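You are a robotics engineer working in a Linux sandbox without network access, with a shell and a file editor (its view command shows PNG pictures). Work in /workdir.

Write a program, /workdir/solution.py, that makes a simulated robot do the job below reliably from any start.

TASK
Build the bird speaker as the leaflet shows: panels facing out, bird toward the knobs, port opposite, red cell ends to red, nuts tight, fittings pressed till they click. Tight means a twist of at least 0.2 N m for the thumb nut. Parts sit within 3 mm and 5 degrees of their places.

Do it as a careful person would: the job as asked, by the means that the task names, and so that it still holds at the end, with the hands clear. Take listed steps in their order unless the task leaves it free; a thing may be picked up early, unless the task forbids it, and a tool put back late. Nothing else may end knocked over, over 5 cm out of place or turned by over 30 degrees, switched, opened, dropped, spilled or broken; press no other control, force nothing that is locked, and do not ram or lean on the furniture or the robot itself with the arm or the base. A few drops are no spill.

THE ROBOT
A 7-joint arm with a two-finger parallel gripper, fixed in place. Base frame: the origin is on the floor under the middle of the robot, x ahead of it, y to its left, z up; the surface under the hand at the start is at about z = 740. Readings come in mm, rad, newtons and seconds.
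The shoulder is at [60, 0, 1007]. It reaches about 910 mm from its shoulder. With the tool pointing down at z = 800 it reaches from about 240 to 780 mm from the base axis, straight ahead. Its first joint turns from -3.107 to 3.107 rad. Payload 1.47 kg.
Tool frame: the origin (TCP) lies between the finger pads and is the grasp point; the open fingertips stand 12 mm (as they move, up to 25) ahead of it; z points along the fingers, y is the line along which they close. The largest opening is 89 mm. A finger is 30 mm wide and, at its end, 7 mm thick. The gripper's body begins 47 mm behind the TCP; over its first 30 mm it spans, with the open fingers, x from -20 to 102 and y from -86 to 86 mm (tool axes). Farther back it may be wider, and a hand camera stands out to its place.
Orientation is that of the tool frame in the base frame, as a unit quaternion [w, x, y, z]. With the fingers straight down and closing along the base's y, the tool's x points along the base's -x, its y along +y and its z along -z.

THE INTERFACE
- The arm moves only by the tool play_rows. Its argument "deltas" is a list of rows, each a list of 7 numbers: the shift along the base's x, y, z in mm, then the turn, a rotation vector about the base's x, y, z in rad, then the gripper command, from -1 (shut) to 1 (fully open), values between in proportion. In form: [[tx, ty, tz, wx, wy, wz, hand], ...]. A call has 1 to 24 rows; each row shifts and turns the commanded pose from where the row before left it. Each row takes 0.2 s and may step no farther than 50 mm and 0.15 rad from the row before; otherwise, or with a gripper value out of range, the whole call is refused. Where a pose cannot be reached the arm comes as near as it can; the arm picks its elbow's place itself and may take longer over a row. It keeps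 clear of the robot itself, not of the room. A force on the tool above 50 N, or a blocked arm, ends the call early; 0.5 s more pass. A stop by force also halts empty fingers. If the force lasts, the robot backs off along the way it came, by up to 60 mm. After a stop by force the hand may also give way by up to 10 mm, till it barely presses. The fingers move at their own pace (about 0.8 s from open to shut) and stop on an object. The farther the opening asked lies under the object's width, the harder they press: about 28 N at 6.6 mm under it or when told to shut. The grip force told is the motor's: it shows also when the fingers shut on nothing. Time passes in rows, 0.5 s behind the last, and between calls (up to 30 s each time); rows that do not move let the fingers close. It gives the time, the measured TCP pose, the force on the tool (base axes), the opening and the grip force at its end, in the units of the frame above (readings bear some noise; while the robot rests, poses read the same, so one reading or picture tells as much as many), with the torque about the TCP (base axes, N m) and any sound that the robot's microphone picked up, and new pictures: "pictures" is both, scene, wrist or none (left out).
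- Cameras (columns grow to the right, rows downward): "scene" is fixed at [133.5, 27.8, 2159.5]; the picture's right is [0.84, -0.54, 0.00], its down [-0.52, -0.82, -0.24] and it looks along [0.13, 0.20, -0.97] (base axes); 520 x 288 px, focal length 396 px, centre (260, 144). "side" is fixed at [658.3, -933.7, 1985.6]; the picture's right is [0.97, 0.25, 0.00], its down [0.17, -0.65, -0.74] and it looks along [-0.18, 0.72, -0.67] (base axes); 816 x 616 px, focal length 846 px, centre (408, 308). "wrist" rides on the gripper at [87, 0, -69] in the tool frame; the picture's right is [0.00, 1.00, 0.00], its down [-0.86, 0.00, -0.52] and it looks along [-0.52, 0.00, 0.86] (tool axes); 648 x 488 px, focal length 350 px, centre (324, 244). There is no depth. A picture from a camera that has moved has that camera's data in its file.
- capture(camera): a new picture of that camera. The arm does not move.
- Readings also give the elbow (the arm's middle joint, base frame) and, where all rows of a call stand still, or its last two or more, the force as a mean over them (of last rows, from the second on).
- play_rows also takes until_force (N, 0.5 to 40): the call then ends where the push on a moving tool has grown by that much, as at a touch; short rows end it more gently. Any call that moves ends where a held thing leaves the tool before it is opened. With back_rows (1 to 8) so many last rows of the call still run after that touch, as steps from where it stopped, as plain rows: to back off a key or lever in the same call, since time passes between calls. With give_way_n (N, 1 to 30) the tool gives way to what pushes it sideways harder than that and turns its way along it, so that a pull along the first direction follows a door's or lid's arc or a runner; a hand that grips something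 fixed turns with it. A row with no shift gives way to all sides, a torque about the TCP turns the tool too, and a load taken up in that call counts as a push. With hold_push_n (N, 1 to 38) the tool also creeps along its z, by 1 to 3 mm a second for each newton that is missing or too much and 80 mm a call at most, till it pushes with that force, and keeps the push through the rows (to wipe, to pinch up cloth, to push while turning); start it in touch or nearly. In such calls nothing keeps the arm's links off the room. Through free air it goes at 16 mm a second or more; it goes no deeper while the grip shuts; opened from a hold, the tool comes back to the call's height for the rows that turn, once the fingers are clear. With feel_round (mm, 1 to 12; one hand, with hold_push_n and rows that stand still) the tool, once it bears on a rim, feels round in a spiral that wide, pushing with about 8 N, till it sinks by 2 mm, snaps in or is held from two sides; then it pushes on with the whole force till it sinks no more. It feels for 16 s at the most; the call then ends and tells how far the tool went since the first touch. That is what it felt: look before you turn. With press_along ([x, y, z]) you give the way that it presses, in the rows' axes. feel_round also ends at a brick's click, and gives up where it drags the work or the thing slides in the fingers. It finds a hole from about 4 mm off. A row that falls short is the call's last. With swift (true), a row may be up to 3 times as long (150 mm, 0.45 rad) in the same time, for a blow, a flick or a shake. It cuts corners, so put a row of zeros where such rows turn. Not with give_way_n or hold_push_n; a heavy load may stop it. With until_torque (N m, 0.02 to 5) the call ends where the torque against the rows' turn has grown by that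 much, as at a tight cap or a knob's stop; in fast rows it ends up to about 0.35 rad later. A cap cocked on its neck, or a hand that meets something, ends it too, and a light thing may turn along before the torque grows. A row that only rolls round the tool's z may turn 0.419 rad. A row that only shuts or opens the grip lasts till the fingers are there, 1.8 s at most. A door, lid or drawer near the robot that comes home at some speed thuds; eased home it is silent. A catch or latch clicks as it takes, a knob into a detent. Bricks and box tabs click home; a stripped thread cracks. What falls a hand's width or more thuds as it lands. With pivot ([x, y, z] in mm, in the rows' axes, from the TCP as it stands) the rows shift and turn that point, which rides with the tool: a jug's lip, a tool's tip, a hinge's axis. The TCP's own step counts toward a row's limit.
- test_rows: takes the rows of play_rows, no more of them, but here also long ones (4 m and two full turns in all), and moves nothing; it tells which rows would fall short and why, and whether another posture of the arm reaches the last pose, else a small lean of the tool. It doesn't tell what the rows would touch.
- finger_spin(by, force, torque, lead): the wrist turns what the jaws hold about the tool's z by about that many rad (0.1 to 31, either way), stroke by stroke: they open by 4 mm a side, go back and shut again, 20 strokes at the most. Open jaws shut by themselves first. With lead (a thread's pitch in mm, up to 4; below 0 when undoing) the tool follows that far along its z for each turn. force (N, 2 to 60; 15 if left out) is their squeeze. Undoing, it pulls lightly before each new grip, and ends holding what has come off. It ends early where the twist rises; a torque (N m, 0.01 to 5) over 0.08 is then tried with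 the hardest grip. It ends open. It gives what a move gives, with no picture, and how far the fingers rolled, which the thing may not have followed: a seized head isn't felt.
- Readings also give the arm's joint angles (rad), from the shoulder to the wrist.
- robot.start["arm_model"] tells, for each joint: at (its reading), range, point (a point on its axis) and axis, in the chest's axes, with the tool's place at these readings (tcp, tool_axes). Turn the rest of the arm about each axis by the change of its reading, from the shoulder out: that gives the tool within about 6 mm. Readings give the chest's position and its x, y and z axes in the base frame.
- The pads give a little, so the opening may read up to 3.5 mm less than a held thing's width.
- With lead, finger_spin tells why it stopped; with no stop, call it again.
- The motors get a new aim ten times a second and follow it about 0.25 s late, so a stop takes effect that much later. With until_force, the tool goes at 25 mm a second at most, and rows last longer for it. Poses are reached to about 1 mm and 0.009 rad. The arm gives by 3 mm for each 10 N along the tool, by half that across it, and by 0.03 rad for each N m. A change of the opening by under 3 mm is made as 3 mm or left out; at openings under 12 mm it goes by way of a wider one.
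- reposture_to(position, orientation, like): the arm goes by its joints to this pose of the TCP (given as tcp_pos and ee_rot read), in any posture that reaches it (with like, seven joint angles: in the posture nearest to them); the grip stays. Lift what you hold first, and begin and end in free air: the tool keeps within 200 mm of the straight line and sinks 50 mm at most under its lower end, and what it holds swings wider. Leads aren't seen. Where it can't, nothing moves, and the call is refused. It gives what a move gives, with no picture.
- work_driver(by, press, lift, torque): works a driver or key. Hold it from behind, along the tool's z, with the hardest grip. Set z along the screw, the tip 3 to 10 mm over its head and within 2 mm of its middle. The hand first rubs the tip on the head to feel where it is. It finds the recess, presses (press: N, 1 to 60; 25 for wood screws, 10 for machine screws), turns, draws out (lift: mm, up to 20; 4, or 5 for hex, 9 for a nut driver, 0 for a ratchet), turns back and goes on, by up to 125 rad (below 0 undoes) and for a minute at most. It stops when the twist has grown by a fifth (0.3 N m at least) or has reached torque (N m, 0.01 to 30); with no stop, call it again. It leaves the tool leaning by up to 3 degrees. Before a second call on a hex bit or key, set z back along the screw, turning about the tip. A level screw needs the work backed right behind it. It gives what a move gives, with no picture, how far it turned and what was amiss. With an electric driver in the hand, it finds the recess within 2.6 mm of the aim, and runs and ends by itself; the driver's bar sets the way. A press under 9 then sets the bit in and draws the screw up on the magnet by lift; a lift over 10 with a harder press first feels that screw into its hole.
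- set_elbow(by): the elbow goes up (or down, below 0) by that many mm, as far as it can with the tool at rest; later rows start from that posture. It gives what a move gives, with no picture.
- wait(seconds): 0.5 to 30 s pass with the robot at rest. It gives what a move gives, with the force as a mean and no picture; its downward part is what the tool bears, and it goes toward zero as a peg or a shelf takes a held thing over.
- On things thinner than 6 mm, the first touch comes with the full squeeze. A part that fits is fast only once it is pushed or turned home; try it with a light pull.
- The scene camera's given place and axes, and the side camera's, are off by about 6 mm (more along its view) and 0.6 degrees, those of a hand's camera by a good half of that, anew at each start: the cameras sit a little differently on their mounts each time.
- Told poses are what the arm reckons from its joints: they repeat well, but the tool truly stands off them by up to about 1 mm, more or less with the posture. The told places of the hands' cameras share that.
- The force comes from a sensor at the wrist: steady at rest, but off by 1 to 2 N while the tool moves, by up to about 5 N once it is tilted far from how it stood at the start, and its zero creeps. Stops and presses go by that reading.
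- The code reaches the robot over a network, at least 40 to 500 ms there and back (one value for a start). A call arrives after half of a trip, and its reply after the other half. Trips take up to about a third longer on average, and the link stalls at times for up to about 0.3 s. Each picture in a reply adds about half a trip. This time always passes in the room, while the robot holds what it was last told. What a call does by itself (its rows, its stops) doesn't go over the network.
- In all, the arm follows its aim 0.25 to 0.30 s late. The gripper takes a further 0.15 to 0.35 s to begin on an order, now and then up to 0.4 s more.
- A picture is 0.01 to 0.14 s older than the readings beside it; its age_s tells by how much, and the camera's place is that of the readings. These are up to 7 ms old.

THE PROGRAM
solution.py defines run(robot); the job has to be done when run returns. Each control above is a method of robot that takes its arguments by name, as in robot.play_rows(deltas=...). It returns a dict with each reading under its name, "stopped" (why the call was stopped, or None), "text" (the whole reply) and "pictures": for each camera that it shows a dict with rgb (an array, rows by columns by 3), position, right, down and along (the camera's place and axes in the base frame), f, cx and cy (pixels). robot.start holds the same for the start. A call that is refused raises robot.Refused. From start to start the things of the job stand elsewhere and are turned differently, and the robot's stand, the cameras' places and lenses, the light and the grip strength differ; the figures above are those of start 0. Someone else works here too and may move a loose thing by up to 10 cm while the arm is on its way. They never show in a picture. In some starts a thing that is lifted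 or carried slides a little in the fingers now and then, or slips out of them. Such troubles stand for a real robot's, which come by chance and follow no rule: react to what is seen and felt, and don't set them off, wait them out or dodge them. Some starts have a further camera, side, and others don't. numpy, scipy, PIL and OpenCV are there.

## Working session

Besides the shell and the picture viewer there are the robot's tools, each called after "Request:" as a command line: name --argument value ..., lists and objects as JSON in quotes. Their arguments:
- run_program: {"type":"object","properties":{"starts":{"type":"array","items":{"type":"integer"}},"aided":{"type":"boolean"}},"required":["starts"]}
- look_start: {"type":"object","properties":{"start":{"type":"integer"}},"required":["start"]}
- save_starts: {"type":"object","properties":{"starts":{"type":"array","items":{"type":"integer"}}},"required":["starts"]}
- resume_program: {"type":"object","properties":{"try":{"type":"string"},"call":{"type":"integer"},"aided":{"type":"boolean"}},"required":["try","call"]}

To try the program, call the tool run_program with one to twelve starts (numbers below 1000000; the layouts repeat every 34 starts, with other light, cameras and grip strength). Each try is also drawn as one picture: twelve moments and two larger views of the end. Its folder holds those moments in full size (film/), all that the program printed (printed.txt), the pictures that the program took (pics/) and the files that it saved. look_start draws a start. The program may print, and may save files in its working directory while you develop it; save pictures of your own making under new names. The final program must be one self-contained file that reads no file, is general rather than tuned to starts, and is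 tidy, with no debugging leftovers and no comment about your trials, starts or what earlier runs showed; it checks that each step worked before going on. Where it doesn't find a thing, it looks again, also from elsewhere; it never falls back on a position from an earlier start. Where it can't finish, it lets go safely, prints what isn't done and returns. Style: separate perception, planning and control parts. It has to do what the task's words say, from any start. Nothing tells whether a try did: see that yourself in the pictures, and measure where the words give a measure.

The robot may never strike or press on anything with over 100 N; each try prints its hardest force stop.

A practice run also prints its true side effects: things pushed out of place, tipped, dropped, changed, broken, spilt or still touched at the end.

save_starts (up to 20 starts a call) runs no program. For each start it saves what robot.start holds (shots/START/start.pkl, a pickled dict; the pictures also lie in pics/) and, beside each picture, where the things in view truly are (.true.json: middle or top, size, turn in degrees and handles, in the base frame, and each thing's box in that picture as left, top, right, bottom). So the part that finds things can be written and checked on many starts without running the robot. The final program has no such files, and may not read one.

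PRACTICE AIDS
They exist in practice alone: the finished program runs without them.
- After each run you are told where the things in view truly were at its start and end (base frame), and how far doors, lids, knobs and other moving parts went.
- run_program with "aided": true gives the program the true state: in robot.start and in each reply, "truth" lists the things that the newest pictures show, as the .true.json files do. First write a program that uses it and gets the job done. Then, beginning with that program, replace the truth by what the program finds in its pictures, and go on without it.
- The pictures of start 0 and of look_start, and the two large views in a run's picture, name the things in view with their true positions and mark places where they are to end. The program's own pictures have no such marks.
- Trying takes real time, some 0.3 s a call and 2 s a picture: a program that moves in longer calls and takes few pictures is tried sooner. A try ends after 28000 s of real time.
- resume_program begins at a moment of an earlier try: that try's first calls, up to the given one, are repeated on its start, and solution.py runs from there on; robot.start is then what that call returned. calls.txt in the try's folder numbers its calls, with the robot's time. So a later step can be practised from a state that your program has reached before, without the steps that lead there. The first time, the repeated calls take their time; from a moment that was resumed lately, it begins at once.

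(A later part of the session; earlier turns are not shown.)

```bash
cd /workdir && cat src/a_geometry.py src/b_parts.py
```

```text
import functools
import itertools
import re
from dataclasses import dataclass, field, replace

import cv2
import numpy as np
from scipy.spatial import ConvexHull
from scipy.spatial.transform import Rotation

# =============================================================================
# Geometry: poses are 4 x 4 matrices, lengths are mm and angles are rad
# =============================================================================

X, Y, Z = np.eye(3)


def pose(at=(0, 0, 0), turn=(0, 0, 0)):
    matrix = np.eye(4)
    matrix[:3, :3] = cv2.Rodrigues(np.array(turn, float))[0]
    matrix[:3, 3] = at
    return matrix


def flat(x, y, z, yaw=0.0):
    return pose((x, y, z), (0, 0, yaw))


def shifted(frame, by):
    return pose(by) @ frame


def turned(frame, yaw):
    """The frame turned about the vertical through its origin."""
    return flat(*frame[:3, 3], yaw) @ shifted(frame, -frame[:3, 3])


def turns(frame, yaws):
    return [turned(frame, yaw) for yaw in yaws]


def either_way(frame):
    return [frame, frame @ flat(0, 0, 0, np.pi)]


def upright(frame):
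    return flat(*frame[:3, 3], yaw_of(frame))


def inverse(frame):
    return np.linalg.inv(frame)


def carry(frame, points):
    return np.asarray(points, float) @ frame[:3, :3].T + frame[:3, 3]


def turn_of(frame):
    return Rotation.from_matrix(frame[:3, :3]).as_rotvec()


def twist_of(frame):
    return np.r_[frame[:3, 3], turn_of(frame)]


def yaw_of(frame):
    return np.arctan2(frame[1, 0], frame[0, 0])


def tilt_of(frame):
    return np.arccos(np.clip(frame[2, 2], -1, 1))


def wrap(angle):
    return (angle + np.pi) % (2 * np.pi) - np.pi


def norm(vectors):
    return np.linalg.norm(vectors, axis=-1)


def unit(vectors):
    return vectors / np.maximum(norm(vectors), 1e-9)[..., None]


def distance(a, b):
    return norm(a[:3, 3] - b[:3, 3])


def angle_between(a, b):
    return norm(turn_of(inverse(a) @ b))


def around(frame, things, radius):
    """Those pairs of a shape and its pose that lie within the radius of a frame."""
    return [(shape, place) for shape, place in things if distance(place, frame) < radius]


class Shape:
    """A rigid thing: the edges that show in pictures, and convex solids that hide and block."""

    def __init__(self, spacing=2.5):
        self.spacing = spacing
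        self.points = np.zeros((0, 3))
        self.tangents = np.zeros((0, 3))
        self.tubes = []
        self.solids = []
        self.pieces = []

    def _along(self, a, b):
        count = max(2, round(norm(b - a) / self.spacing + 0.013))
        margin = min(0.3, 1.0 / norm(b - a))
        points = a + np.linspace(margin, 1 - margin, count)[:, None] * (b - a)
        return points, np.tile(unit(b - a), (count, 1))

    def _add_edge(self, points, tangents):
        self.points = np.vstack([self.points, points])
        self.tangents = np.vstack([self.tangents, tangents])

    def line(self, a, b):
        self._add_edge(*self._along(np.array(a, float), np.array(b, float)))
        return self

    def outline(self, corners, z):
        for a, b in zip(corners, np.roll(corners, -1, axis=0)):
            self.line((*a, z), (*b, z))
        return self

    def rectangle(self, x, y, z):
        return self.outline([(x[0], y[0]), (x[1], y[0]), (x[1], y[1]), (x[0], y[1])], z)

    def ring(self, centre, radius, frame=np.eye(4)):
        count = max(12, round(2 * np.pi * radius / self.spacing))
        angle = np.arange(count) * 2 * np.pi / count
        spokes = np.c_[np.cos(angle), np.sin(angle), np.zeros(count)]
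        self._add_edge(carry(frame, centre + radius * spokes), np.cross(Z, spokes) @ frame[:3, :3].T)
        return self

    def _add_solid(self, normals, offsets, skin, frame):
        normals = normals @ frame[:3, :3].T
        self.solids.append(np.c_[normals, offsets + normals @ frame[:3, 3]])
        self.pieces.append(carry(frame, skin))

    def block(self, x, y, z, frame=np.eye(4)):
        """A box that hides and blocks, but adds no edges."""
        ticks = [np.linspace(*span, 2 + int((span[1] - span[0]) / 9)) for span in (x, y, z)]
        grid = np.stack(np.meshgrid(*ticks), -1).reshape(-1, 3)
        low, high = np.array([x, y, z], float).T
        skin = grid[((grid == low) | (grid == high)).any(axis=1)]
        self._add_solid(np.vstack([np.eye(3), -np.eye(3)]), np.r_[high, -low], skin, frame)
        return self

    def hull(self, skin):
        """The convex solid round some points; it adds no edges."""
        planes = np.unique(ConvexHull(skin).equations.round(6), axis=0)
        self._add_solid(planes[:, :3], -planes[:, 3], np.array(skin), np.eye(4))
        return self

    def box(self, x, y, z, foot=False):
        self.block(x, y, z).rectangle(x, y, z[1])
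        if foot:
            self.rectangle(x, y, z[0])
        for corner in itertools.product(x, y):
            self.line((*corner, z[0]), (*corner, z[1]))
        return self

    def cylinder(self, centre, radius, z, frame=np.eye(4), rims=(1,), sides=True):
        """A cylinder along the frame's z; rims names the ends whose edges show."""
        angle = np.arange(16) * np.pi / 8
        spokes = np.c_[np.cos(angle), np.sin(angle), np.zeros(16)]
        middle = np.r_[centre, 0.0]
        levels = np.linspace(*z, 2 + int((z[1] - z[0]) / 6))
        skin = np.vstack([middle + radius * spokes[::1 if radius > 8 else 4] + h * Z for h in levels])
        offsets = np.r_[spokes @ middle + 0.98 * radius, z[1], -z[0]]
        self._add_solid(np.vstack([spokes, Z, -Z]), offsets, skin, frame)
        for end in rims:
            self.ring(middle + z[end] * Z, radius, frame)
        if sides:
            self.tubes.append((*carry(frame, [middle + z[0] * Z, middle + z[1] * Z]), radius))
        return self

    def add(self, other, frame):
        self._add_edge(carry(frame, other.points), other.tangents @ frame[:3, :3].T)
        self.tubes += [(carry(frame, a), carry(frame, b), radius) for a, b, radius in other.tubes]
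        for planes, piece in zip(other.solids, other.pieces):
            self._add_solid(planes[:, :3], planes[:, 3], piece, frame)
        return self

    def edges_from(self, eye):
        """Edge points and their directions, with the outlines of cylinders as seen from the eye."""
        points, tangents = [self.points], [self.tangents]
        for a, b, radius in self.tubes:
            axis = unit(b - a)
            toward = eye - a - axis * ((eye - a) @ axis)
            cosine = min(radius / max(norm(toward), 1e-6), 1.0)
            for side in (-1, 1):
                spoke = cosine * unit(toward) + side * np.sqrt(1 - cosine ** 2) * np.cross(axis, unit(toward))
                on_line, along = self._along(a + radius * spoke, b + radius * spoke)
                points.append(on_line)
                tangents.append(along)
        return np.vstack(points), np.vstack(tangents)

    def skin(self):
        return np.vstack(self.pieces)

    def bounds(self):
        return self.skin.min(axis=0), self.skin.max(axis=0)

    def _planes(self):
        planes = np.vstack(self.solids)
        return planes[:, :3], planes[:, 3], np.cumsum([0] + [len(s) for s in self.solids[:-1]])

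    def hides(self, eye, points, margin):
        """Which of the points lie behind the solids, grown by the margin, as seen from the eye."""
        normals, offsets, starts = self._planes
        room = offsets + margin - normals @ eye
        rate = (points - eye) @ normals.T
        crossing = room / np.where(np.abs(rate) < 1e-9, 1e-9, rate)
        enters = np.maximum.reduceat(np.where(rate < -1e-9, crossing, 0.0), starts, axis=1)
        leaves = np.minimum.reduceat(np.where(rate < -1e-9, 1.0, crossing), starts, axis=1)
        return (enters < np.minimum(leaves, 1.0)).any(axis=1)

    def gap_to(self, points):
        """A lower bound of each point's distance from the solids; below 0 inside."""
        normals, offsets, starts = self._planes
        return np.maximum.reduceat(points @ normals.T - offsets, starts, axis=1).min(axis=1)

    def least_gap(self, points, limit):
        """The smallest of these distances, if it lies under the limit."""
        low, high = self.bounds
        close = points[((points > low - limit) & (points < high + limit)).all(axis=1)]
        return min(self.gap_to(close).min(), limit) if len(close) else limit


def gap_between(shape, frame, obstacles, limit=12.0):
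    for other, place in obstacles:
        relative = inverse(place) @ frame
        limit = other.least_gap(carry(relative, shape.skin), limit)
        limit = shape.least_gap(carry(inverse(relative), other.skin), limit)
    return limit


# =============================================================================
# The kit and the hand: shapes, colours, grips and places
# =============================================================================

SIGNS = ((-1, -1), (1, -1), (1, 1), (-1, 1))
ROD, ROD_TOP = 56.0, 139.0
DECK, POCKET, BOX_TOP = 24.0, 19.0, 129.0   # heights above the bench
TRAY_FLOOR, PANEL_SLOT_DEPTH, CARD_SLOT_DEPTH = 6.0, 8.0, 12.0
PANEL_SLOTS = [flat(x, y, TRAY_FLOOR) for y in (15, 100) for x in (-60, 60)]    # in the trays' frames
CARD_SLOT = flat(-78, -52, TRAY_FLOOR)
SLOT_LEAN = 0.14                            # so far a panel can lean in its slot
THREAD, THREAD_PITCH = 5.5, 1.0             # a nut takes hold so far above its seat
ALONG_X = pose(turn=(0, np.pi / 2, 0))      # lays a cylinder's axis along x
DOWNWARD = pose(turn=(np.pi, 0, 0))
CAMERA = pose((86.8, 0, -69.8), (0, -0.5437, 0)) @ flat(0, 0, 0, np.pi / 2)
FULL_OPENING = 88.8
WRIST = 247.0                               # so far behind the TCP the wrist stands out to one side

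# Colours against the bench's wood, as spans of log red, log red/green and log green/blue.
COLOURS = {
    "wood": [((-0.3, 0.15), (-0.04, 0.04), (-0.06, 0.08))],
    "walnut": [((-0.75, -0.05), (0.05, 0.22), (-0.22, -0.02))],
    "dark": [((-1.6, -0.35), (-0.01, 0.18), (-0.34, -0.1))],
    "yellow": [((-0.35, 0.45), (-0.08, 0.06), (0.17, 0.6))],
    "brass": [((-0.6, 0.45), (-0.14, 0.12), (0.22, 0.8)), ((0.3, 0.8), (-0.28, -0.16), (-0.35, 0.5))],
    "orange": [((-0.35, 0.35), (0.13, 0.28), (-0.04, 0.22))],
    "red": [((-0.8, 0.4), (0.32, 1.2), (-0.45, 0.0))],
    "blue": [((-1.6, -0.1), (-1.0, -0.38), (-0.95, -0.5))],
    "green": [((-1.8, -0.2), (-0.8, -0.24), (-0.22, 0.2))],
    "black": [((-2.5, -0.5), (-0.3, -0.08), (-0.5, -0.2))],
    "pale": [((0.12, 0.6), (-0.17, -0.06), (-0.22, -0.07))],
    "white": [((-0.1, 0.7), (-0.32, -0.14), (-0.4, -0.18))],
}


def finger_length(opening):
    """How far the fingertips stand ahead of the TCP."""
    return np.sqrt(55.0 ** 2 - (opening / 2 - 9) ** 2) - 30


def add_fingers(shape, opening):
    tip = finger_length(opening)
    for side in (-1, 1):
        shape.hull([(x, side * (opening / 2 + share * (7.5 + 0.45 * back)), tip - back) for x in np.linspace(-15.5, 15.5, 5)
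                    for share in (0, 1) for back in (0, 3, 6, 10, 15, 22, 30, 40, 52)])
        shape.block((-15.5, 15.5), sorted((side * opening / 2, side * (opening / 2 + 42))), (tip - 85, tip - 52))
    return shape


@functools.cache
def finger_shape(opening):
    return add_fingers(Shape(), opening)


def fingertip_edges(opening):
    """The outlines that the fingertips show to the hand's camera."""
    shape, tip = Shape(1.5), finger_length(opening)
    for side in (-1, 1):
        pad, back = side * (opening / 2 + 0.2), side * (opening / 2 + 7.45)
        shape.line((-10, pad, tip - 1.2), (10, pad, tip - 1.2)).line((-14.6, pad, tip - 24), (-14.6, pad, tip - 5))
        shape.line((15.45, back, tip - 13), (15.45, back, tip - 3))
    return shape.points, shape.tangents


@functools.cache
def hand_shape(opening):
    return (add_fingers(Shape(), opening).block((-22, 22), (-52, 52), (-77, -47))
            .block((-29, 29), (-52, 52), (-105, -77)).block((-52, -25), (-18, 18), (-130, -85))
            .block((68, 106), (-16, 16), (-100, -47)).block((29, 95), (-16, 16), (-170, -100))
            .cylinder((0, 0), 39, (-150, -105), rims=(), sides=False)
            .cylinder((0, 0), 48, (-290, -150), rims=(), sides=False)
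            .hull([(radius * np.cos(angle), radius * np.sin(angle), rise - WRIST) for angle in spaced(10)
                   for radius, rise in ((100, 50), (130, 15), (130, -15), (100, -50))]))


@dataclass(eq=False)
class Grip:
    tool: np.ndarray    # the tool's pose in the part's frame
    width: float
    room: float         # how much wider the fingers come
    cost: float
    tip: float = 0.0    # as they shut, the fingers tip the part by so much about its foot

    @property
    def coming(self):
        return self.width + self.room + 170 * abs(self.tip)

    @property
    def going(self):
        return self.width + 0.65 * self.room

    def tipped(self, frame):
        return frame @ pose(turn=self.tip * np.cross(self.tool[:3, 1], Z))

    def taking(self, frame):
        """The tool's pose as it takes a part that stands at this pose."""
        return self.tipped(frame) @ self.tool


def pinch(point, bite, width, room, yaws, tilts=(0.0,), floor=-np.inf, aside=0.0, cost=0.0):
    """Grips from above about a point that lies bite behind the fingertips, which stay over the floor.

    They tilt about the line along which the fingers close. With aside the point
    lies that far from the pads' middle, toward their lower corner."""
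    grips = []
    for yaw, tilt in itertools.product(yaws, tilts):
        height = max(point[2], floor + bite * np.cos(tilt) + (15.5 - aside) * abs(np.sin(tilt)))
        back = pose((aside * np.sign(tilt), 0, bite - finger_length(width)))
        tool = flat(*point[:2], height, yaw) @ DOWNWARD @ pose(turn=tilt * Y) @ back
        grips.append(Grip(tool, width, room, cost + 3 * abs(tilt)))
    return grips


def tipping(grips, *angles):
    return [replace(grip, tip=tip, cost=grip.cost + 12 * abs(tip)) for grip in grips for tip in both_ways(*angles)]


def thumb(top, yaws, tilts=(0.0,), shifts=(0.0,)):
    """Ways to press on a part's top with the shut fingers, shifted along their edge."""
    return [Grip(grip.tool @ pose(shift * X), 0.0, 0.0, 4 * grip.cost + 0.03 * abs(shift))
            for grip in pinch((0, 0, top), 0, 0, 0, yaws, tilts) for shift in shifts]


def spaced(count):
    return np.arange(count) * 2 * np.pi / count


def both_ways(*sizes):
    return (0.0, *sizes, *np.negative(sizes))


def patch(x, y, z, count=24):
    """Points strewn evenly through a box."""
    share = np.outer(np.arange(count) + 0.5, (0.8192, 0.6710, 0.5497)) % 1
    low, high = np.array([x, y, z], float).T
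    return low + share * (high - low)


def band(inner, outer, z, count=24):
    """Points strewn evenly over a flat ring."""
    angle, radius = np.arange(count) * 2.4, np.sqrt(np.linspace(inner ** 2, outer ** 2, count))
    return np.c_[radius * np.cos(angle), radius * np.sin(angle), np.full(count, z)]


def tilts_about(axis, most):
    return [pose(turn=angle * axis) for angle in np.arange(0, most + 0.1, np.pi / 8)]


def all_round(point, width, yaws, bites, asides=both_ways(4, 8, 11)):
    """Grips on a point from all round the line along which the fingers close."""
    return [Grip(flat(*point, yaw) @ DOWNWARD @ pose(turn=pitch * Y) @ pose((aside, 0, bite - finger_length(width))),
                 width, 14, 0.5 * (bites[0] - bite) + 0.1 * abs(aside))
            for yaw, pitch, bite, aside in itertools.product(yaws, spaced(48), bites, asides)]


@dataclass(eq=False)
class Fall:
    """What it takes to find a part that has fallen, and to set it upright again."""
    middle: tuple
    paint: list         # colours that it shows from any side
    turns: list         # the ways in which it may lie
    grips: list = field(default_factory=list)
    steady: float = 0.3     # it rights itself from so much of a lean
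    mark: tuple = None      # two sets of points on one of its ends, and how far their colours differ at least


@dataclass(eq=False)
class Kind:
    name: str
    shape: Shape
    paint: list                     # pairs of a colour and points that show it
    symmetry: int                   # it looks the same this often in a turn about its z; 0 if round
    grips: list = field(default_factory=list)
    presses: list = field(default_factory=list)
    stands: float = TRAY_FLOOR      # its height above the bench in the tray
    leans: tuple = (0.0, 0.0)       # how far it may lean there, about its x and y
    guises: int = 1                 # so many turns about its z are told apart by edges, not by colour
    telltale: Shape = None          # the edges that tell them apart
    snug: float = 0.0               # the push that it takes to enter its seat
    fall: Fall = None

    @property
    def radius(self):
        return norm(self.shape.skin[:, :2]).max()

    def lying(self, turn, floor):
        """Its pose when it is turned so and lies on a floor, with its middle over the origin."""
        frame = turn @ pose(np.negative(self.fall.middle))
        return shifted(frame, (floor - carry(frame, self.shape.skin)[:, 2].min()) * Z)


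def plinth_kind():
    shape = Shape(3).block((-77, 77), (-123, 77), (6, POCKET))
    shape.rectangle((-77, 77), (-124, 77), DECK).rectangle((-70.3, 70.3), (-122.4, -78), DECK + 0.35)
    near, far = ROD - 13.55, ROD + 13.55
    for x, y in (((-77, 77), (-124, -far)), ((-77, 77), (far, 77)), ((-77, 77), (-near, near)),
                 ((-near, near), (-far, far)), ((-77, -far), (-far, far)), ((far, 77), (-far, far))):
        shape.block(x, y, (6, DECK))
    for a, b in SIGNS:
        rod = (a * ROD, b * ROD)
        shape.cylinder(rod, 2.7, (POCKET, 127.6), rims=(0,)).cylinder(rod, 3.0, (127.6, ROD_TOP - 1), rims=(0,))
        shape.ring((*rod, ROD_TOP), 2.2)
        shape.rectangle((a * near, a * far), (b * near, b * far), DECK)
    shape.box((-25.2, 25.2), (-37.2, -26.8), (DECK, 32)).rectangle((-20.4, 20.4), (-33.05, -30.95), 32)
    for y in (-1, 30):
        bed = ((-37.4, 37.4), (y - 13, y + 13))
        shape.block(*bed, (DECK, 25.6)).rectangle(*bed, 25.6)
        for a in (-1, 1):
            shape.box(sorted((a * 33.3, a * 37)), (y - 8.8, y + 8.8), (25.6, 41.8))
        for a, b in SIGNS:
            shape.box(sorted((a * 22.2, a * 27.9)), sorted((y + b * 9.7, y + b * 12.4)), (25.6, 35.8))
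    for x in (-40, 40):
        shape.cylinder((x, -100), 6, (DECK, 25.8), sides=False).cylinder((x, -100), 2.7, (25.8, 37.6))
    deck = np.vstack([patch((-72, 72), (48, 74), (DECK, DECK)), patch((-72, 72), (-74, -42), (DECK, DECK))])
    paint = [("yellow", patch((-67, 67), (-119, -81), (DECK, DECK), 60)), ("walnut", deck)]
    return Kind("plinth", shape, paint, 1, pinch((0, -32, 30), 3.5, 10.4, 8, spaced(2), both_ways(0.2), floor=26), stands=0.0)


def leaflet_kind():
    lean = pose(turn=(-0.51, 0, 0))
    shape = Shape(8).block((-210, 210), (0, 4), (0, 297), lean)
    corners = carry(lean, [(-210, 0, 297), (-210, 0, 0), (210, 0, 0), (210, 0, 297)])
    for a, b in zip(corners, np.roll(corners, -1, axis=0)):
        shape.line(a, b)
    margin = np.vstack([patch((-205, 205), (0, 0), (6, 16), 40), *(patch((a * 195, a * 203), (0, 0), (6, 150)) for a in (-1, 1))])
    wood = np.vstack([patch((-205, 205), (-20, -8), (0, 0), 40), *(patch((a * 222, a * 235), (0, 15), (0, 0), 10) for a in (-1, 1))])
    return Kind("leaflet", shape, [("white", carry(lean, margin)), ("wood", wood)], symmetry=1, stands=0.0, leans=(0.05, 0.0))


def slot_shape(length, gap, depth):
    shape = Shape(2)
    for a in (-1, 1):
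        shape.box((-length / 2, length / 2), sorted((a * gap / 2, a * (gap / 2 + 6))), (0, depth), foot=True)
    return shape


def tray_kinds():
    case, fittings = Shape(4), Shape(4)
    for shape in (case, fittings):
        shape.rectangle((-130, 130), (-145, 145), 13).rectangle((-125, 125), (-140, 140), 13)
        for a in (-1, 1):
            shape.block(sorted((a * 125, a * 130)), (-145, 145), (0, 13)).block((-130, 130), sorted((a * 140, a * 145)), (0, 13))
    for slot in PANEL_SLOTS:
        case.add(slot_shape(80, 8.6, PANEL_SLOT_DEPTH), slot)
    for x in (-90, -30, 30, 90):
        case.cylinder((x, -92), 2.5, (TRAY_FLOOR, 18), rims=(0, 1))
    for x in (-80, 10):
        fittings.box((x - 4, x + 4), (0, 110), (TRAY_FLOOR, 16), foot=True)
    fittings.add(slot_shape(50, 2.2, CARD_SLOT_DEPTH), CARD_SLOT)
    return Kind("case tray", case, [], 1, stands=0.0), Kind("fittings tray", fittings, [], 1, stands=0.0)


def cell_kind():
    shape = Shape(2).cylinder((0, 0), 9, (-32.5, 31), ALONG_X, rims=(0, 1)).ring((0, 0, 19.2), 9.02, ALONG_X)
    paint = [("blue", patch((-29, 16), (-5, 5), (6, 7.5))), ("red", patch((22, 29), (-5, 5), (6, 7.5), 10))]
    grips = [grip for x in both_ways(3) for bite in (6, 3.5)
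             for grip in pinch((x, 0, 0), bite, 18, 5, spaced(2), cost=0.5 * (6 - bite))]
    inside = [("blue", patch((-29, 16), (-4, 4), (-4, 4))), ("red", patch((23, 28), (-4, 4), (-4, 4), 10))]
    fall = Fall((0, 0, 0), inside, tilts_about(Y, np.pi / 2) + tilts_about(-Y, np.pi / 2)[1:], all_round((0, 0, 0), 18, spaced(2), (9, 6, 3)))
    return Kind("cell", shape, paint, 1, grips, thumb(9, spaced(4), shifts=both_ways(6)), stands=15.0, leans=(0.0, 0.04), fall=fall)


def card_kind():
    shape = Shape(2).box((-30, 30), (-0.78, 0.78), (7.7, 51), foot=True).box((-14.3, 14.3), (-10.8, -0.78), (14.7, 35))
    shape.block((-20, 20), (-0.78, 0.78), (0, 7.7))
    for x in (-22, 22):
        shape.cylinder((x, 24.3), 4, (0.78, 10), pose(turn=(np.pi / 2, 0, 0)))
    green = np.vstack([patch((-28, 28), (0, 0), (40, 49)), patch((-28, 28), (0, 0), (12, 49))])
    fall = Fall((0, 0, 27), [("green", green)], tilts_about(X, np.pi / 2) + tilts_about(-X, np.pi / 2)[1:],
                all_round((0, 0, 30), 60, np.pi / 2 + spaced(2), (6, 3, 0, -3)), steady=0.0)
    return Kind("amplifier card", shape, [("green", green)], 1, pinch((0, 0, 46), 8, 1.6, 20, spaced(2)),
                thumb(51, np.pi / 4 + spaced(4)), leans=(0.05, 0.02), guises=2, telltale=shape, snug=12.0, fall=fall)


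def post_kind():
    side, groove, depth = 13.0, 4.5, 6.8
    corners = [(-side, -side), (side, -side), (side, -groove), (depth, -groove), (depth, groove), (side, groove),
               (side, side), (groove, side), (groove, depth), (-groove, depth), (-groove, side), (-side, side)]
    shape = Shape(2.5).outline(corners, 100).ring((0, 0, 100), 3.45).outline(corners, 0)
    for corner in corners:
        shape.line((*corner, 0), (*corner, 100))
    for x, y in (((-side, depth), (-side, depth)), ((depth, side), (-side, -groove)),
                 ((-side, -groove), (depth, side)), ((groove, side), (groove, side))):
        shape.block(x, y, (0, 100))
    grips = tipping(pinch((0, 0, 86), 9, 26, 12, spaced(4), both_ways(0.25, 0.5, 0.75, 1.0)), 0.06, 0.12)
    paint = np.vstack([patch((-11, 11), (-11, 11), (100, 100)), patch((-11, 11), (-11, 11), (5, 95))])
    top = Shape(1.0).outline(corners, 100).block((-side, depth), (-side, depth), (0, 100))
    fall = Fall((0, 0, 50), [("dark", patch((-8, 8), (-8, 8), (4, 96), 48))], tilts_about(Y, np.pi / 2),
                all_round((0, 0, 50), 26, spaced(2), (9, 6, 3), both_ways(5)), steady=0.0)
    return Kind("post", shape, [("dark", paint)], 1, grips, leans=(0.01, 0.01), guises=4, telltale=top, fall=fall)


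def panel_kind():
    shape, ends = Shape(4).box((-48.25, 48.25), (-4, 4), (0, 94.2), foot=True), Shape(0.7)
    for x, z in itertools.product((-48.25, 48.25), (0, 94.2)):
        ends.line((x, -4, z), (x, 4, z))
    shape.add(ends, np.eye(4)).block((-36, 36), (-9, -4), (12, 82))
    grips = pinch((0, 0, 89), 5, 8, 14, spaced(2))
    for x, yaw in itertools.product((-1, 1), spaced(2)):
        outward = -x * np.cos(yaw)
        grips += pinch((0, 0, 92), 3, 8, 14, [yaw], [outward * 0.45])
        for reach, tilt in ((0, 0.25), (30, 0.25), (38, 0.5), (40, 0.75), (41, 1.0)):
            grips += pinch((x * reach, 0, 88), 6, 8, 14, [yaw], [outward * tilt], cost=0.02 * reach)
    fall = Fall((0, 0, 47.1), [("pale", patch((-45, 45), (0, 0), (3, 91), 60))], tilts_about(-X, np.pi / 2), steady=0.0)
    return Kind("panel", shape, [("pale", patch((-46, 46), (-2.5, 2.5), (94.2, 94.2), 40))], 1,
                tipping(grips, 0.06, 0.12, 0.18, 0.24, 0.3), leans=(0.06, 0.0), fall=fall)


def board_kind():
    shape = Shape(3).rectangle((-69, 69), (-69, 69), 10).rectangle((-69, 69), (-69, 69), 0)
    for radius in (23.1, 31.1, 32.9):
        shape.ring((0, 0, 10), radius)
    grips = []
    for (a, b), yaw in zip(SIGNS, spaced(4)):
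        shape.ring((a * ROD, b * ROD, 10), 3.5).line((a * 69, b * 69, 0), (a * 69, b * 69, 10))
        shape.block((-69, 69), (17.6, 69), (0, 10), flat(0, 0, 0, yaw))
        grips += pinch(carry(flat(0, 0, 0, yaw), (0, 43.3, 5)), 9, 51.4, 10, yaw + spaced(2))
    paint = np.vstack([band(36, 64, 10, 40), *(patch((a * 62, a * 66), (b * 62, b * 66), (10, 10), 5) for a, b in SIGNS)])
    fall = Fall((0, 0, 5), [("orange", paint)], tilts_about(X, np.pi / 4))
    return Kind("top board", shape, [("orange", paint)], 4, grips, stands=16.0, fall=fall)


def round_fall(height, width, paint, mark=None):
    return Fall((0, 0, height), paint, tilts_about(Y, np.pi), all_round((0, 0, height), width, spaced(2), (6, 4, 2, 0.5)), mark=mark)


def bore_mark():
    return band(0, 1.8, -0.3, 8), band(4.4, 6, -0.3, 16), 0.3


def nut_kind():
    shape = Shape(2).cylinder((0, 0), 12.7, (3.5, 13.5), rims=(0, 1)).cylinder((0, 0), 7, (0, 3.5), rims=(0,), sides=False)
    return Kind("thumb nut", shape, [("brass", band(0, 10.5, 13.5))], 0, pinch((0, 0, 9.5), 7, 25.4, 8, spaced(24)), snug=5.0,
                fall=round_fall(8.5, 25.4, [("brass", band(5, 10.5, 8.5))], bore_mark()))


def speaker_kind():
    shape = Shape(2).cylinder((0, 0), 26.5, (28, 36), rims=(0, 1)).ring((0, 0, 36), 19.5)
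    shape.cylinder((0, 0), 16.4, (0, 12), rims=(0, 1)).cylinder((0, 0), 15, (12, 28), rims=(), sides=False)
    grips = pinch((0, 0, 32), 2.5, 53, 10, spaced(24), both_ways(0.15, 0.3, 0.45, 0.6), floor=29, aside=8)
    inside = np.vstack([band(0, 13, 5), band(23, 25, 32)])
    return Kind("loudspeaker", shape, [("black", band(21.5, 25, 36, 40))], 0, grips, fall=round_fall(32, 53, [("black", inside)]))


def grille_kind():
    shape = Shape(2).cylinder((0, 0), 30, (0, 12.8), rims=(0, 1)).ring((0, 0, 13.3), 25.2)
    bars, gaps = (np.vstack([band(radius + shift, radius + shift, 13.1) for radius in (10, 15, 20)]) for shift in (0, 2.5))
    return Kind("grille", shape, [("brass", band(26.5, 29, 13.3, 40))], 0,
                pinch((0, 0, 8), 5, 60, 10, spaced(24), both_ways(0.15, 0.3, 0.45), floor=2), thumb(13.3, spaced(24), both_ways(0.05)),
                fall=round_fall(6.4, 60, [("brass", band(27, 29, 6.4, 40))], (bars, gaps, 0.07)))


def knob_kind():
    shape = Shape(2).cylinder((0, 0), 12, (0, 15.3), rims=(0, 1)).ring((0, 0, 17), 10.3)
    grips = [grip for bite in (9, 5) for grip in
             pinch((0, 0, 14), bite, 24, 10, spaced(24), both_ways(0.08, 0.16, 0.3), floor=2.5, cost=0.3 * (9 - bite))]
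    return Kind("knob", shape, [("red", band(0, 10, 16))], 0, grips, thumb(17, spaced(24), both_ways(0.06, 0.15), both_ways(7)),
                fall=round_fall(8.3, 24, [("red", band(4, 9, 8.3))], bore_mark()))


PLINTH, LEAFLET = plinth_kind(), leaflet_kind()
CASE_TRAY, FITTINGS_TRAY = tray_kinds()
CELL, CARD, POST, PANEL, BOARD = cell_kind(), card_kind(), post_kind(), panel_kind(), board_kind()
NUT, SPEAKER, GRILLE, KNOB = nut_kind(), speaker_kind(), grille_kind(), knob_kind()
FITTINGS, CASE = (BOARD, CELL, SPEAKER, GRILLE, NUT, KNOB, CARD), (PANEL, POST)
PARTS = FITTINGS + CASE
HOLDER_END = patch((34, 36.5), (-7, 7), (5.8, 5.8))     # the wall at a seated cell's red end


@dataclass(eq=False)
class Step:
    name: str
    kind: Kind
    seat: np.ndarray    # the part's pose in the plinth's frame
    mouth: float        # how far above the seat it meets what guides it
    face: str = ""
    catch: float = 0.0  # from this height over the seat it has to be pressed or screwed home


def leaflet_steps():
    corners = [(a * ROD, b * ROD) for a, b in SIGNS]

    def panel(face, yaw):
        return Step(face + " panel", PANEL, flat(0, 0, 0, yaw) @ flat(0, -ROD, DECK), POCKET + 100 - DECK, face)

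    return [*(Step("cell", CELL, flat(0, y, 36.0), 15.0, catch=8.0) for y in (30, -1)),
            Step("amplifier card", CARD, flat(0, -32, 24.3), 7.7, catch=5.5),
            *(Step("post", POST, flat(*corner, POCKET, yaw), ROD_TOP - POCKET) for corner, yaw in zip(corners, spaced(4))),
            panel("port", np.pi), panel("bird", 0), panel("rosette", np.pi / 2), panel("rosette", -np.pi / 2),
            Step("top board", BOARD, flat(0, 0, BOX_TOP - 10), ROD_TOP - BOX_TOP + 10),
            *(Step("thumb nut", NUT, flat(*corner, BOX_TOP), ROD_TOP - BOX_TOP, catch=THREAD + 1.5) for corner in corners),
            Step("loudspeaker", SPEAKER, flat(0, 0, BOX_TOP - 28.5), 28.5),
            Step("grille", GRILLE, flat(0, 0, BOX_TOP), 8.0, catch=6.0),
            *(Step("knob", KNOB, flat(x, -100, 25.8), 11.8, catch=10.0) for x in (-40, 40))]
```

```bash
cd /workdir && cat src/c_fit.py src/d_search.py
```

```text
# =============================================================================
# Perception: fitting shapes to pictures
# =============================================================================


def camera_pose(picture):
    told = np.eye(4)
    told[:3] = np.column_stack([picture[key] for key in ("right", "down", "along", "position")])
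    return pose(told[:3, 3], turn_of(told))


class View:
    """One picture of the hand's camera. The mount is the correction to the camera's told pose."""

    def __init__(self, picture, opening, mount):
        self.smooth = cv2.GaussianBlur(picture["rgb"].astype(np.float32), (0, 0), 0.7)
        self.size = np.array(self.smooth.shape[1::-1])
        self.focal = picture["f"]
        self.centre = np.array([picture["cx"], picture["cy"]]) - 0.5
        self.told = camera_pose(picture)
        self.tool = self.told @ inverse(CAMERA)
        self.opening = opening
        self.mount = mount
        self.carried = []       # shapes that ride with the tool and hide the bench, with their poses in it
        self.likenesses = {}

    @property
    def camera(self):
        return self.told @ self.mount

    @property
    def eye(self):
        return self.camera[:3, 3]

    def project(self, points):
        local = carry(inverse(self.camera), points)
        return self.centre + self.focal * local[..., :2] / np.maximum(local[..., 2:], 1.0)

    def sample(self, image, pixels):
        pixels = pixels.astype(np.float32)
        return cv2.remap(image, pixels[..., 0], pixels[..., 1], cv2.INTER_LINEAR, borderMode=cv2.BORDER_REPLICATE)

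    def lookup(self, image, points):
        pixels = np.clip(self.project(points) + 0.5, 0, self.size - 1).astype(int)
        return image[pixels[..., 1], pixels[..., 0]]

    def covered(self, shape, frame):
        """The pixels that a thing takes up."""
        mask = np.zeros(self.size[::-1], np.uint8)
        for piece in shape.pieces:
            pixels = np.clip(self.project(carry(frame, piece)), -5000, 5000)
            cv2.fillConvexPoly(mask, cv2.convexHull(np.round(pixels).astype(np.int32)), 1)
        return cv2.dilate(mask, np.ones((3, 3), np.uint8)) > 0

    def clear(self):
        """The pixels that show neither the fingers, nor what they carry, nor the picture's border."""
        clear = np.pad(np.ones(self.size[::-1] - 10, bool), 5)
        for shape, held in [(finger_shape(round(self.opening)), np.eye(4)), *self.carried]:
            clear &= ~self.covered(shape, self.tool @ held)
        return clear

    def sees(self, points, others=()):
        """Which points lie in the picture, hidden neither by the fingers nor by the other things."""
        seen = self.lookup(self.clear, points)
        for shape, frame in others:
            back = inverse(frame)
            seen[seen] = ~shape.hides(carry(back, self.eye), carry(back, points[seen]), 0.8)
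        return seen

    def tones(self):
        """Each pixel's colour against the bench's wood, which takes out exposure and colour cast."""
        logs = np.log(self.smooth + 8)
        tones = np.dstack([logs[..., 0], logs[..., 0] - logs[..., 1], logs[..., 1] - logs[..., 2]])
        lit = tones[::4, ::4][tones[::4, ::4, 0] > 4.6]
        wood = np.array([5.2, 0.23, 0.31])
        for width in (0.1, 0.07, 0.05, 0.04):
            alike = lit[norm(lit[:, 1:] - wood[1:]) < width]
            if len(alike) > 200:
                wood = np.median(alike, axis=0)
        return tones - wood.astype(np.float32)

    def grain(self):
        """Each pixel's edge strength, 0 to 1, as a vector at twice the angle of the edge's normal."""
        scale = 8 * np.sqrt(self.smooth.mean(axis=2, keepdims=True) + 20)
        right, down = (cv2.Sobel(self.smooth, cv2.CV_32F, *order) / scale for order in ((1, 0), (0, 1)))
        doubled = np.dstack([(right ** 2 - down ** 2).sum(axis=2), (2 * right * down).sum(axis=2)])
        return cv2.GaussianBlur(doubled / (norm(doubled)[..., None] + 0.2), (0, 0), 1.0)

    def likeness(self, colour):
        """How well each pixel has the colour, 0 to 1."""
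        if colour not in self.likenesses:
            misses = [np.maximum(np.abs(self.tones - spans.mean(axis=1)) - np.ptp(spans, axis=1) / 2, 0)
                      for spans in np.float32(COLOURS[colour])]
            self.likenesses[colour] = np.max([np.exp(-np.square(miss) @ np.float32([70, 800, 500])) for miss in misses], axis=0)
        return self.likenesses[colour]


def visible_edges(view, shape, frame, others):
    """The shape's edge points and directions that the view shows, in the shape's own frame."""
    eye = carry(inverse(frame), view.eye)
    points, tangents = shape.edges_from(eye)
    rays = unit(points - eye)
    keep = ~shape.hides(eye, points, -0.15) & (norm(np.cross(rays, tangents)) > 0.25)
    keep[keep] = ~shape.hides(eye, points[keep] - 50 * rays[keep], 1.0)     # edges that merge with nearer ones
    keep[keep] = view.sees(carry(frame, points[keep]), others)
    return points[keep], tangents[keep]


def edge_normals(view, frame, points, tangents):
    pixels = view.project(carry(frame, points))
    along = unit(view.project(carry(frame, points + 0.1 * tangents)) - pixels)
    return pixels, along, along[:, ::-1] * (1, -1)


def match_edges(view, frame, points, tangents, reach):
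    """Looks across each edge for a step in colour. Gives its offset in pixels and its strength, 0 to 1."""
    pixels, along, across = edge_normals(view, frame, points, tangents)
    span = np.ceil(2.2 * reach) + 1.5
    offsets = np.arange(-span, span + 0.1, 0.5)
    lines = pixels[:, None] + offsets[None, :, None] * across[:, None]
    colour = sum(view.sample(view.smooth, lines + k * along[:, None]) for k in (-1.5, 0, 1.5)) / 3
    step = norm(colour[:, 2:] - colour[:, :-2]) / np.sqrt(colour[:, 1:-1].mean(axis=2) + 20)
    left, middle, right = step[:, :-2], step[:, 1:-1], step[:, 2:]
    strength = np.where((middle > left) & (middle >= right), middle ** 2 / (middle ** 2 + 0.6 ** 2), 0)
    offset = offsets[2:-2] + 0.25 * (right - left) / np.maximum(2 * middle - left - right, 1e-6)
    offset = np.where(strength > 0, offset, 0)
    best = np.argmax(strength * np.sqrt(middle) * np.exp(-0.5 * (offset / reach) ** 2), axis=1)
    rows = np.arange(len(points))
    return offset[rows, best], strength[rows, best], across


def edge_equations(view, frame, points, tangents, reach):
    """For each edge point: how far off it is in the picture, how surely so, and how that
    changes with a twist of the frame (six numbers) and of the camera (six more)."""
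    offsets, strengths, across = match_edges(view, frame, points, tangents, reach)
    to_camera = inverse(view.camera) @ frame
    local = carry(to_camera, points)
    slope = np.c_[across, -(across * local[:, :2]).sum(axis=1) / local[:, 2]] * (view.focal / local[:, 2:])
    in_frame = slope @ to_camera[:3, :3]
    return np.c_[offsets, strengths, in_frame, np.cross(points, in_frame), -slope, -np.cross(local, slope)]


def robust_step(equations, spread, moved, reach):
    """The twist that best meets the equations, with little regard for stray edges."""
    offsets, strengths, rows = equations[:, 0], equations[:, 1], equations[:, 2:2 + len(spread)]
    prior, change = 1 / np.square(spread), np.zeros(len(spread))
    for _ in range(3):
        weights = 0.5 * strengths / (1 + ((offsets - rows @ change) / (0.8 * reach)) ** 2) ** 2
        change = np.linalg.solve(rows.T @ (rows * weights[:, None]) + np.diag(prior),
                                 rows.T @ (weights * offsets) - prior * moved)
    return change


def narrowing(reach):
    return np.r_[np.geomspace(max(reach, 0.8), 0.8, 8), 0.8, 0.8]


@dataclass
class Fit:
    frame: np.ndarray
    support: float      # the share of the visible edges that the pictures confirm


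def fit_shape(views, shape, guess, spread, others=(), reach=3.0, pivot=np.eye(4)):
    """Moves the shape till its edges lie on those in the views.

    spread tells how far the guess may be off, as a twist about the pivot, a frame on the shape."""
    frame, back = guess @ pivot, inverse(pivot)
    for turn, scale in enumerate(narrowing(reach)):
        if turn % 4 == 0:
            edges = [(view, *visible_edges(view, shape, frame @ back, others)) for view in views]
            edges = [(view, carry(back, points), tangents @ back[:3, :3].T) for view, points, tangents in edges if len(points)]
        if not edges:
            return Fit(guess, 0.0)
        equations = np.vstack([edge_equations(view, frame, points, tangents, scale) for view, points, tangents in edges])
        change = robust_step(equations, spread, twist_of(inverse(guess @ pivot) @ frame), scale)
        frame = frame @ pose(change[:3], change[3:])
    return Fit(frame @ back, np.sum(equations[:, 1] * np.exp(-0.5 * (equations[:, 0] / 0.9) ** 2)) / (len(equations) + 5))


def fit_mount(views, shape, guess, reach):
    """Corrects the camera's mount, which the views share, by the fingertips and by a level thing in view."""
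    frame, mount = guess, views[0].mount
    for scale in narrowing(reach):
        equations = []
        for view in views:
            points, tangents = visible_edges(view, shape, frame, ())
            if len(points):
                equations.append(edge_equations(view, frame, points, tangents, scale))
            fingers = edge_equations(view, view.tool, *fingertip_edges(view.opening), 2 * scale)
            equations.append(fingers * np.r_[0.5, 8, [0] * 6, [0.5] * 6])
        change = robust_step(np.vstack(equations), np.array([8, 8, 3, 1e-4, 1e-4, 0.05, 4, 4, 4, 0.015, 0.015, 0.015]),
                             np.r_[twist_of(inverse(guess) @ frame), twist_of(mount)], scale)
        frame = frame @ pose(change[:3], change[3:6])
        mount[:] = mount @ pose(change[6:9], change[9:])
    return frame


# =============================================================================
# Perception: finding things
# =============================================================================

PLAIN_BACK = 0.022  # a panel's back shows less relief than this


def halo(points, width):
    """Points that ring the given ones round, at their top and at their foot."""
    angle = spaced(24)
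    spokes = np.c_[np.cos(angle), np.sin(angle)]
    hull = cv2.convexHull((points[:, None, :2] + width * spokes).reshape(-1, 2).astype(np.float32))[:, 0]
    hull = np.vstack([hull, hull[:1]])
    run = np.r_[0, np.cumsum(norm(np.diff(hull, axis=0)))]
    ring = np.column_stack([np.interp(angle / (2 * np.pi) * run[-1], run, line) for line in hull.T])
    return np.vstack([np.c_[ring, np.full(len(ring), z)] for z in (points[:, 2].max(), points[:, 2].min())])


def colour_share(views, maps, points):
    """How well sets of points show a colour, over all the views that see them."""
    found, seen = 0.0, 0.1 * points.shape[-2]
    for view, likeness in zip(views, maps):
        values = view.lookup(np.dstack([likeness * view.clear, view.clear]), points).sum(axis=-2)
        found, seen = found + values[..., 0], seen + values[..., 1]
    return found / seen


def colour_guesses(views, kind, rest, near, radius):
    """Poses at which the kind, resting so, has its colours and its surroundings don't; the best first."""
    size = norm(carry(rest, kind.shape.skin)[:, :2]).max()
    step = np.clip(size / 14, 3, 10)
    paint = [([view.likeness(colour) for view in views], carry(rest, points)) for colour, points in kind.paint]
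    anchor = paint[0][1][0] * (1, 1, 0)
    ticks = np.arange(-radius, radius, step)
    grid = np.stack(np.meshgrid(ticks, ticks, [0.0]), -1).reshape(-1, 3)
    grid = grid[norm(grid) < radius] + (near[0], near[1], 0) + anchor
    grid = grid[colour_share(views, paint[0][0], (grid + paint[0][1][0] - anchor)[:, None]) > 0.3]
    repeats = kind.symmetry * kind.guises if abs(rest[2, 2]) > 0.99 else 1
    yaws = np.arange(0, 2 * np.pi / repeats, step / size) if repeats else [0.0]
    ring = halo(carry(rest, kind.shape.skin), 1.5 * step)
    guesses = []
    for yaw in yaws:
        turn = flat(0, 0, 0, yaw)
        origins = grid - carry(turn, anchor)
        origins = origins[colour_share(views, paint[0][0], origins[:, None] + carry(turn, paint[0][1][1::5])) > 0.4]
        inside = [colour_share(views, maps, origins[:, None] + carry(turn, points)) for maps, points in paint]
        outside = colour_share(views, paint[0][0], origins[:, None] + carry(turn, ring))
        scores = np.prod(inside, axis=0) ** (1 / len(paint)) - 0.8 * outside
        guesses.append(np.c_[scores, origins[:, :2], np.full(len(scores), yaw)])
    guesses = np.vstack(guesses)
    guesses = guesses[guesses[:, 0] > 0.2]
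    while len(guesses):
        score, x, y, yaw = guesses[np.argmax(guesses[:, 0])]
        yield score, flat(x, y, 0, yaw) @ rest
        guesses = guesses[norm(guesses[:, 1:3] - (x, y)) > 0.7 * size]


def edge_share(views, shape, frame, others, shifts=np.zeros((1, 3)), expected=0):
    """How well the shape's edge points, or the expected number of them, meet edges in the views; for each of the shifts."""
    met, count = np.zeros(len(shifts)), 0
    for view in views:
        points, tangents = visible_edges(view, shape, frame, others)
        stride, count = 1 + len(points) // 150, count + len(points)
        points, tangents = points[::stride], tangents[::stride]
        right, down = edge_normals(view, frame, points, tangents)[2].T
        grain = view.lookup(view.grain, shifts[:, None] + carry(frame, points))
        met += stride * (grain[..., 0] @ (right ** 2 - down ** 2) + grain[..., 1] @ (2 * right * down))
    return met / (max(count, expected) + 5)


def edge_guesses(views, shape, frames, others, radius=12.0, step=2.0):
    """Poses near those of a series at which the shape's edges show; the best first."""
    ticks = np.arange(-radius, radius + 0.1, step)
    shifts = np.stack(np.meshgrid(ticks, ticks, [0.0]), -1).reshape(-1, 3)
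    shares = np.array([edge_share(views, shape, frame, others, shifts) for frame in frames])
    best = shares.max(axis=1)
    peaks = np.flatnonzero((best >= np.roll(best, 1)) & (best >= np.roll(best, -1)))
    return [shifted(frames[peak], shifts[np.argmax(shares[peak])]) for peak in peaks[np.argsort(-best[peaks])]]


def fit_resting(views, kind, guess, others, shift, turn):
    """Fits a thing that rests as in the guess, but may be off by so much."""
    spread = [shift, shift, 0.3, kind.leans[0] + 1e-4, kind.leans[1] + 1e-4, turn if kind.symmetry else 1e-4]
    return fit_shape(views, kind.shape, guess, spread, others, reach=max(0.7 * shift, 3))


def guise_shares(views, kind, frame, others):
    """How well each of the look-alike turns of a thing agrees with the views."""
    return np.array([edge_share(views, kind.telltale, frame @ flat(0, 0, 0, yaw), others)[0] for yaw in spaced(kind.guises)])


def overlaps(shape, frame, others):
    return any(np.mean(other.gap_to(carry(inverse(place) @ frame, shape.skin)) < 0.5) > 0.2
               for other, place in around(frame, others, 300))


def find(views, kind, rest, near, radius, count=1, others=()):
    """Up to so many things of a kind within the radius, each with its certainty; the most certain first."""
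    found = []
    for score, guess in itertools.islice(colour_guesses(views, kind, rest, near, radius), count + 3):
        if overlaps(kind.shape, guess, others):
            continue
        close = around(guess, others, 250)
        starts = edge_guesses(views, kind.shape, turns(guess, spaced(48)), close)[:2] if kind.guises > 1 else [guess]
        fit = max((fit_resting(views, kind, start, close, 5 + kind.radius / 20, 0.1) for start in starts),
                  key=lambda fit: fit.support)
        if kind.guises > 1:
            yaw = spaced(kind.guises)[np.argmax(guise_shares(views, kind, fit.frame, close))]
            fit = fit_resting(views, kind, fit.frame @ flat(0, 0, 0, yaw), close, 1.0, 0.03)
        found.append((score * fit.support, fit.frame))
    chosen = []
    for certainty, frame in sorted(found, key=lambda entry: -entry[0]):
        if not overlaps(kind.shape, frame, [(kind.shape, place) for _, place in chosen]):
            chosen.append((certainty, frame))
    return chosen[:count]


def fit_loose(views, kind, guess, others, shift=2.0, turn=0.04):
    """Fits a part that may lie anyhow."""
    return fit_shape(views, kind.shape, guess, [shift] * 3 + [turn] * 3, others, max(0.8 * shift, 3), pose(kind.fall.middle))


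def mark_evidence(views, kind, frame):
    """Above 0 if the views show the mark on a part's one end, below 0 if they should and don't."""
    *sets, least = kind.fall.mark
    evidence = []
    for view in views:
        eye = carry(inverse(frame), view.eye)
        if abs(unit(eye)[2]) > 0.3 and not kind.shape.hides(eye, sets[0][:1], 0).any() and view.sees(carry(frame, sets[0])).all():
            first, second = (view.sample(view.tones, view.project(carry(frame, points))[None])[0].mean(axis=0) for points in sets)
            evidence.append(norm(first - second) - least)
    return np.mean(evidence) if evidence else 0.0


def end_for_end(kind, frame):
    middle = pose(kind.fall.middle)
    return frame @ middle @ DOWNWARD @ inverse(middle)


def levelled(kind, frame):
    """A round part's pose, turned about its own axis so that its y lies level."""
    if kind is CELL:
        return frame @ pose(turn=-np.arctan2(frame[2, 1], frame[2, 2]) * X)
    return frame if kind.symmetry else frame @ flat(0, 0, 0, np.arctan2(frame[2, 1], frame[2, 0]))


def fallen_guesses(views, kind, floors, near, radius, others):
    """Poses at which a part shows its colours, however it lies; the best first."""
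    anyhow, guesses = replace(kind, paint=kind.fall.paint, guises=1), []
    for turn, floor in itertools.product(kind.fall.turns, floors):
        found = itertools.islice(colour_guesses(views, anyhow, kind.lying(turn, floor), near, radius), 8)
        guesses += itertools.islice((entry for entry in found if not overlaps(kind.shape, entry[1], others)), 2)
    return [guess for _, guess in sorted(guesses, key=lambda entry: -entry[0])]


def fit_fallen(views, kind, guess, others):
    close = around(guess, others, 350)
    fit = fit_loose(views, kind, fit_loose(views, kind, guess, close, 6, 0.25).frame, close, 3, 0.12)
    if kind.fall.mark:
        frame = max(fit.frame, end_for_end(kind, fit.frame), key=lambda frame: mark_evidence(views, kind, frame))
        fit = fit_loose(views, kind, frame, close)
    return Fit(levelled(kind, fit.frame), fit.support)


def read_panel(view, frame):
    """How much relief the near side of a panel shows, and which one it is."""
    radius, angle = np.meshgrid(np.arange(4.0, 35, 2), spaced(96))
    disc = np.dstack([radius * np.cos(angle), np.full(radius.shape, -5.5), 47 + radius * np.sin(angle)])
    readings = []
    for x, z in itertools.product(range(-4, 5), range(-8, 9)):
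        light = np.log(view.sample(view.smooth, view.project(carry(frame, disc + (x, 0, z)))).mean(axis=2) + 8)
        waves = np.square(np.abs(np.fft.rfft(light[:, 4:], axis=0)) / len(light)).mean(axis=1)
        readings.append((np.sqrt(waves[3:].sum()), np.median(light[:, 11:]) - np.median(light[:, :7]),
                         (waves[8] + waves[16]) / waves[3:].sum()))
    relief, dark_middle, eightfold = np.transpose(readings)
    note("panel", relief.min(), dark_middle.max(), eightfold.max())
    return relief.min(), "port" if dark_middle.max() > 0.5 else "rosette" if eightfold.max() > 0.27 else "bird"
```

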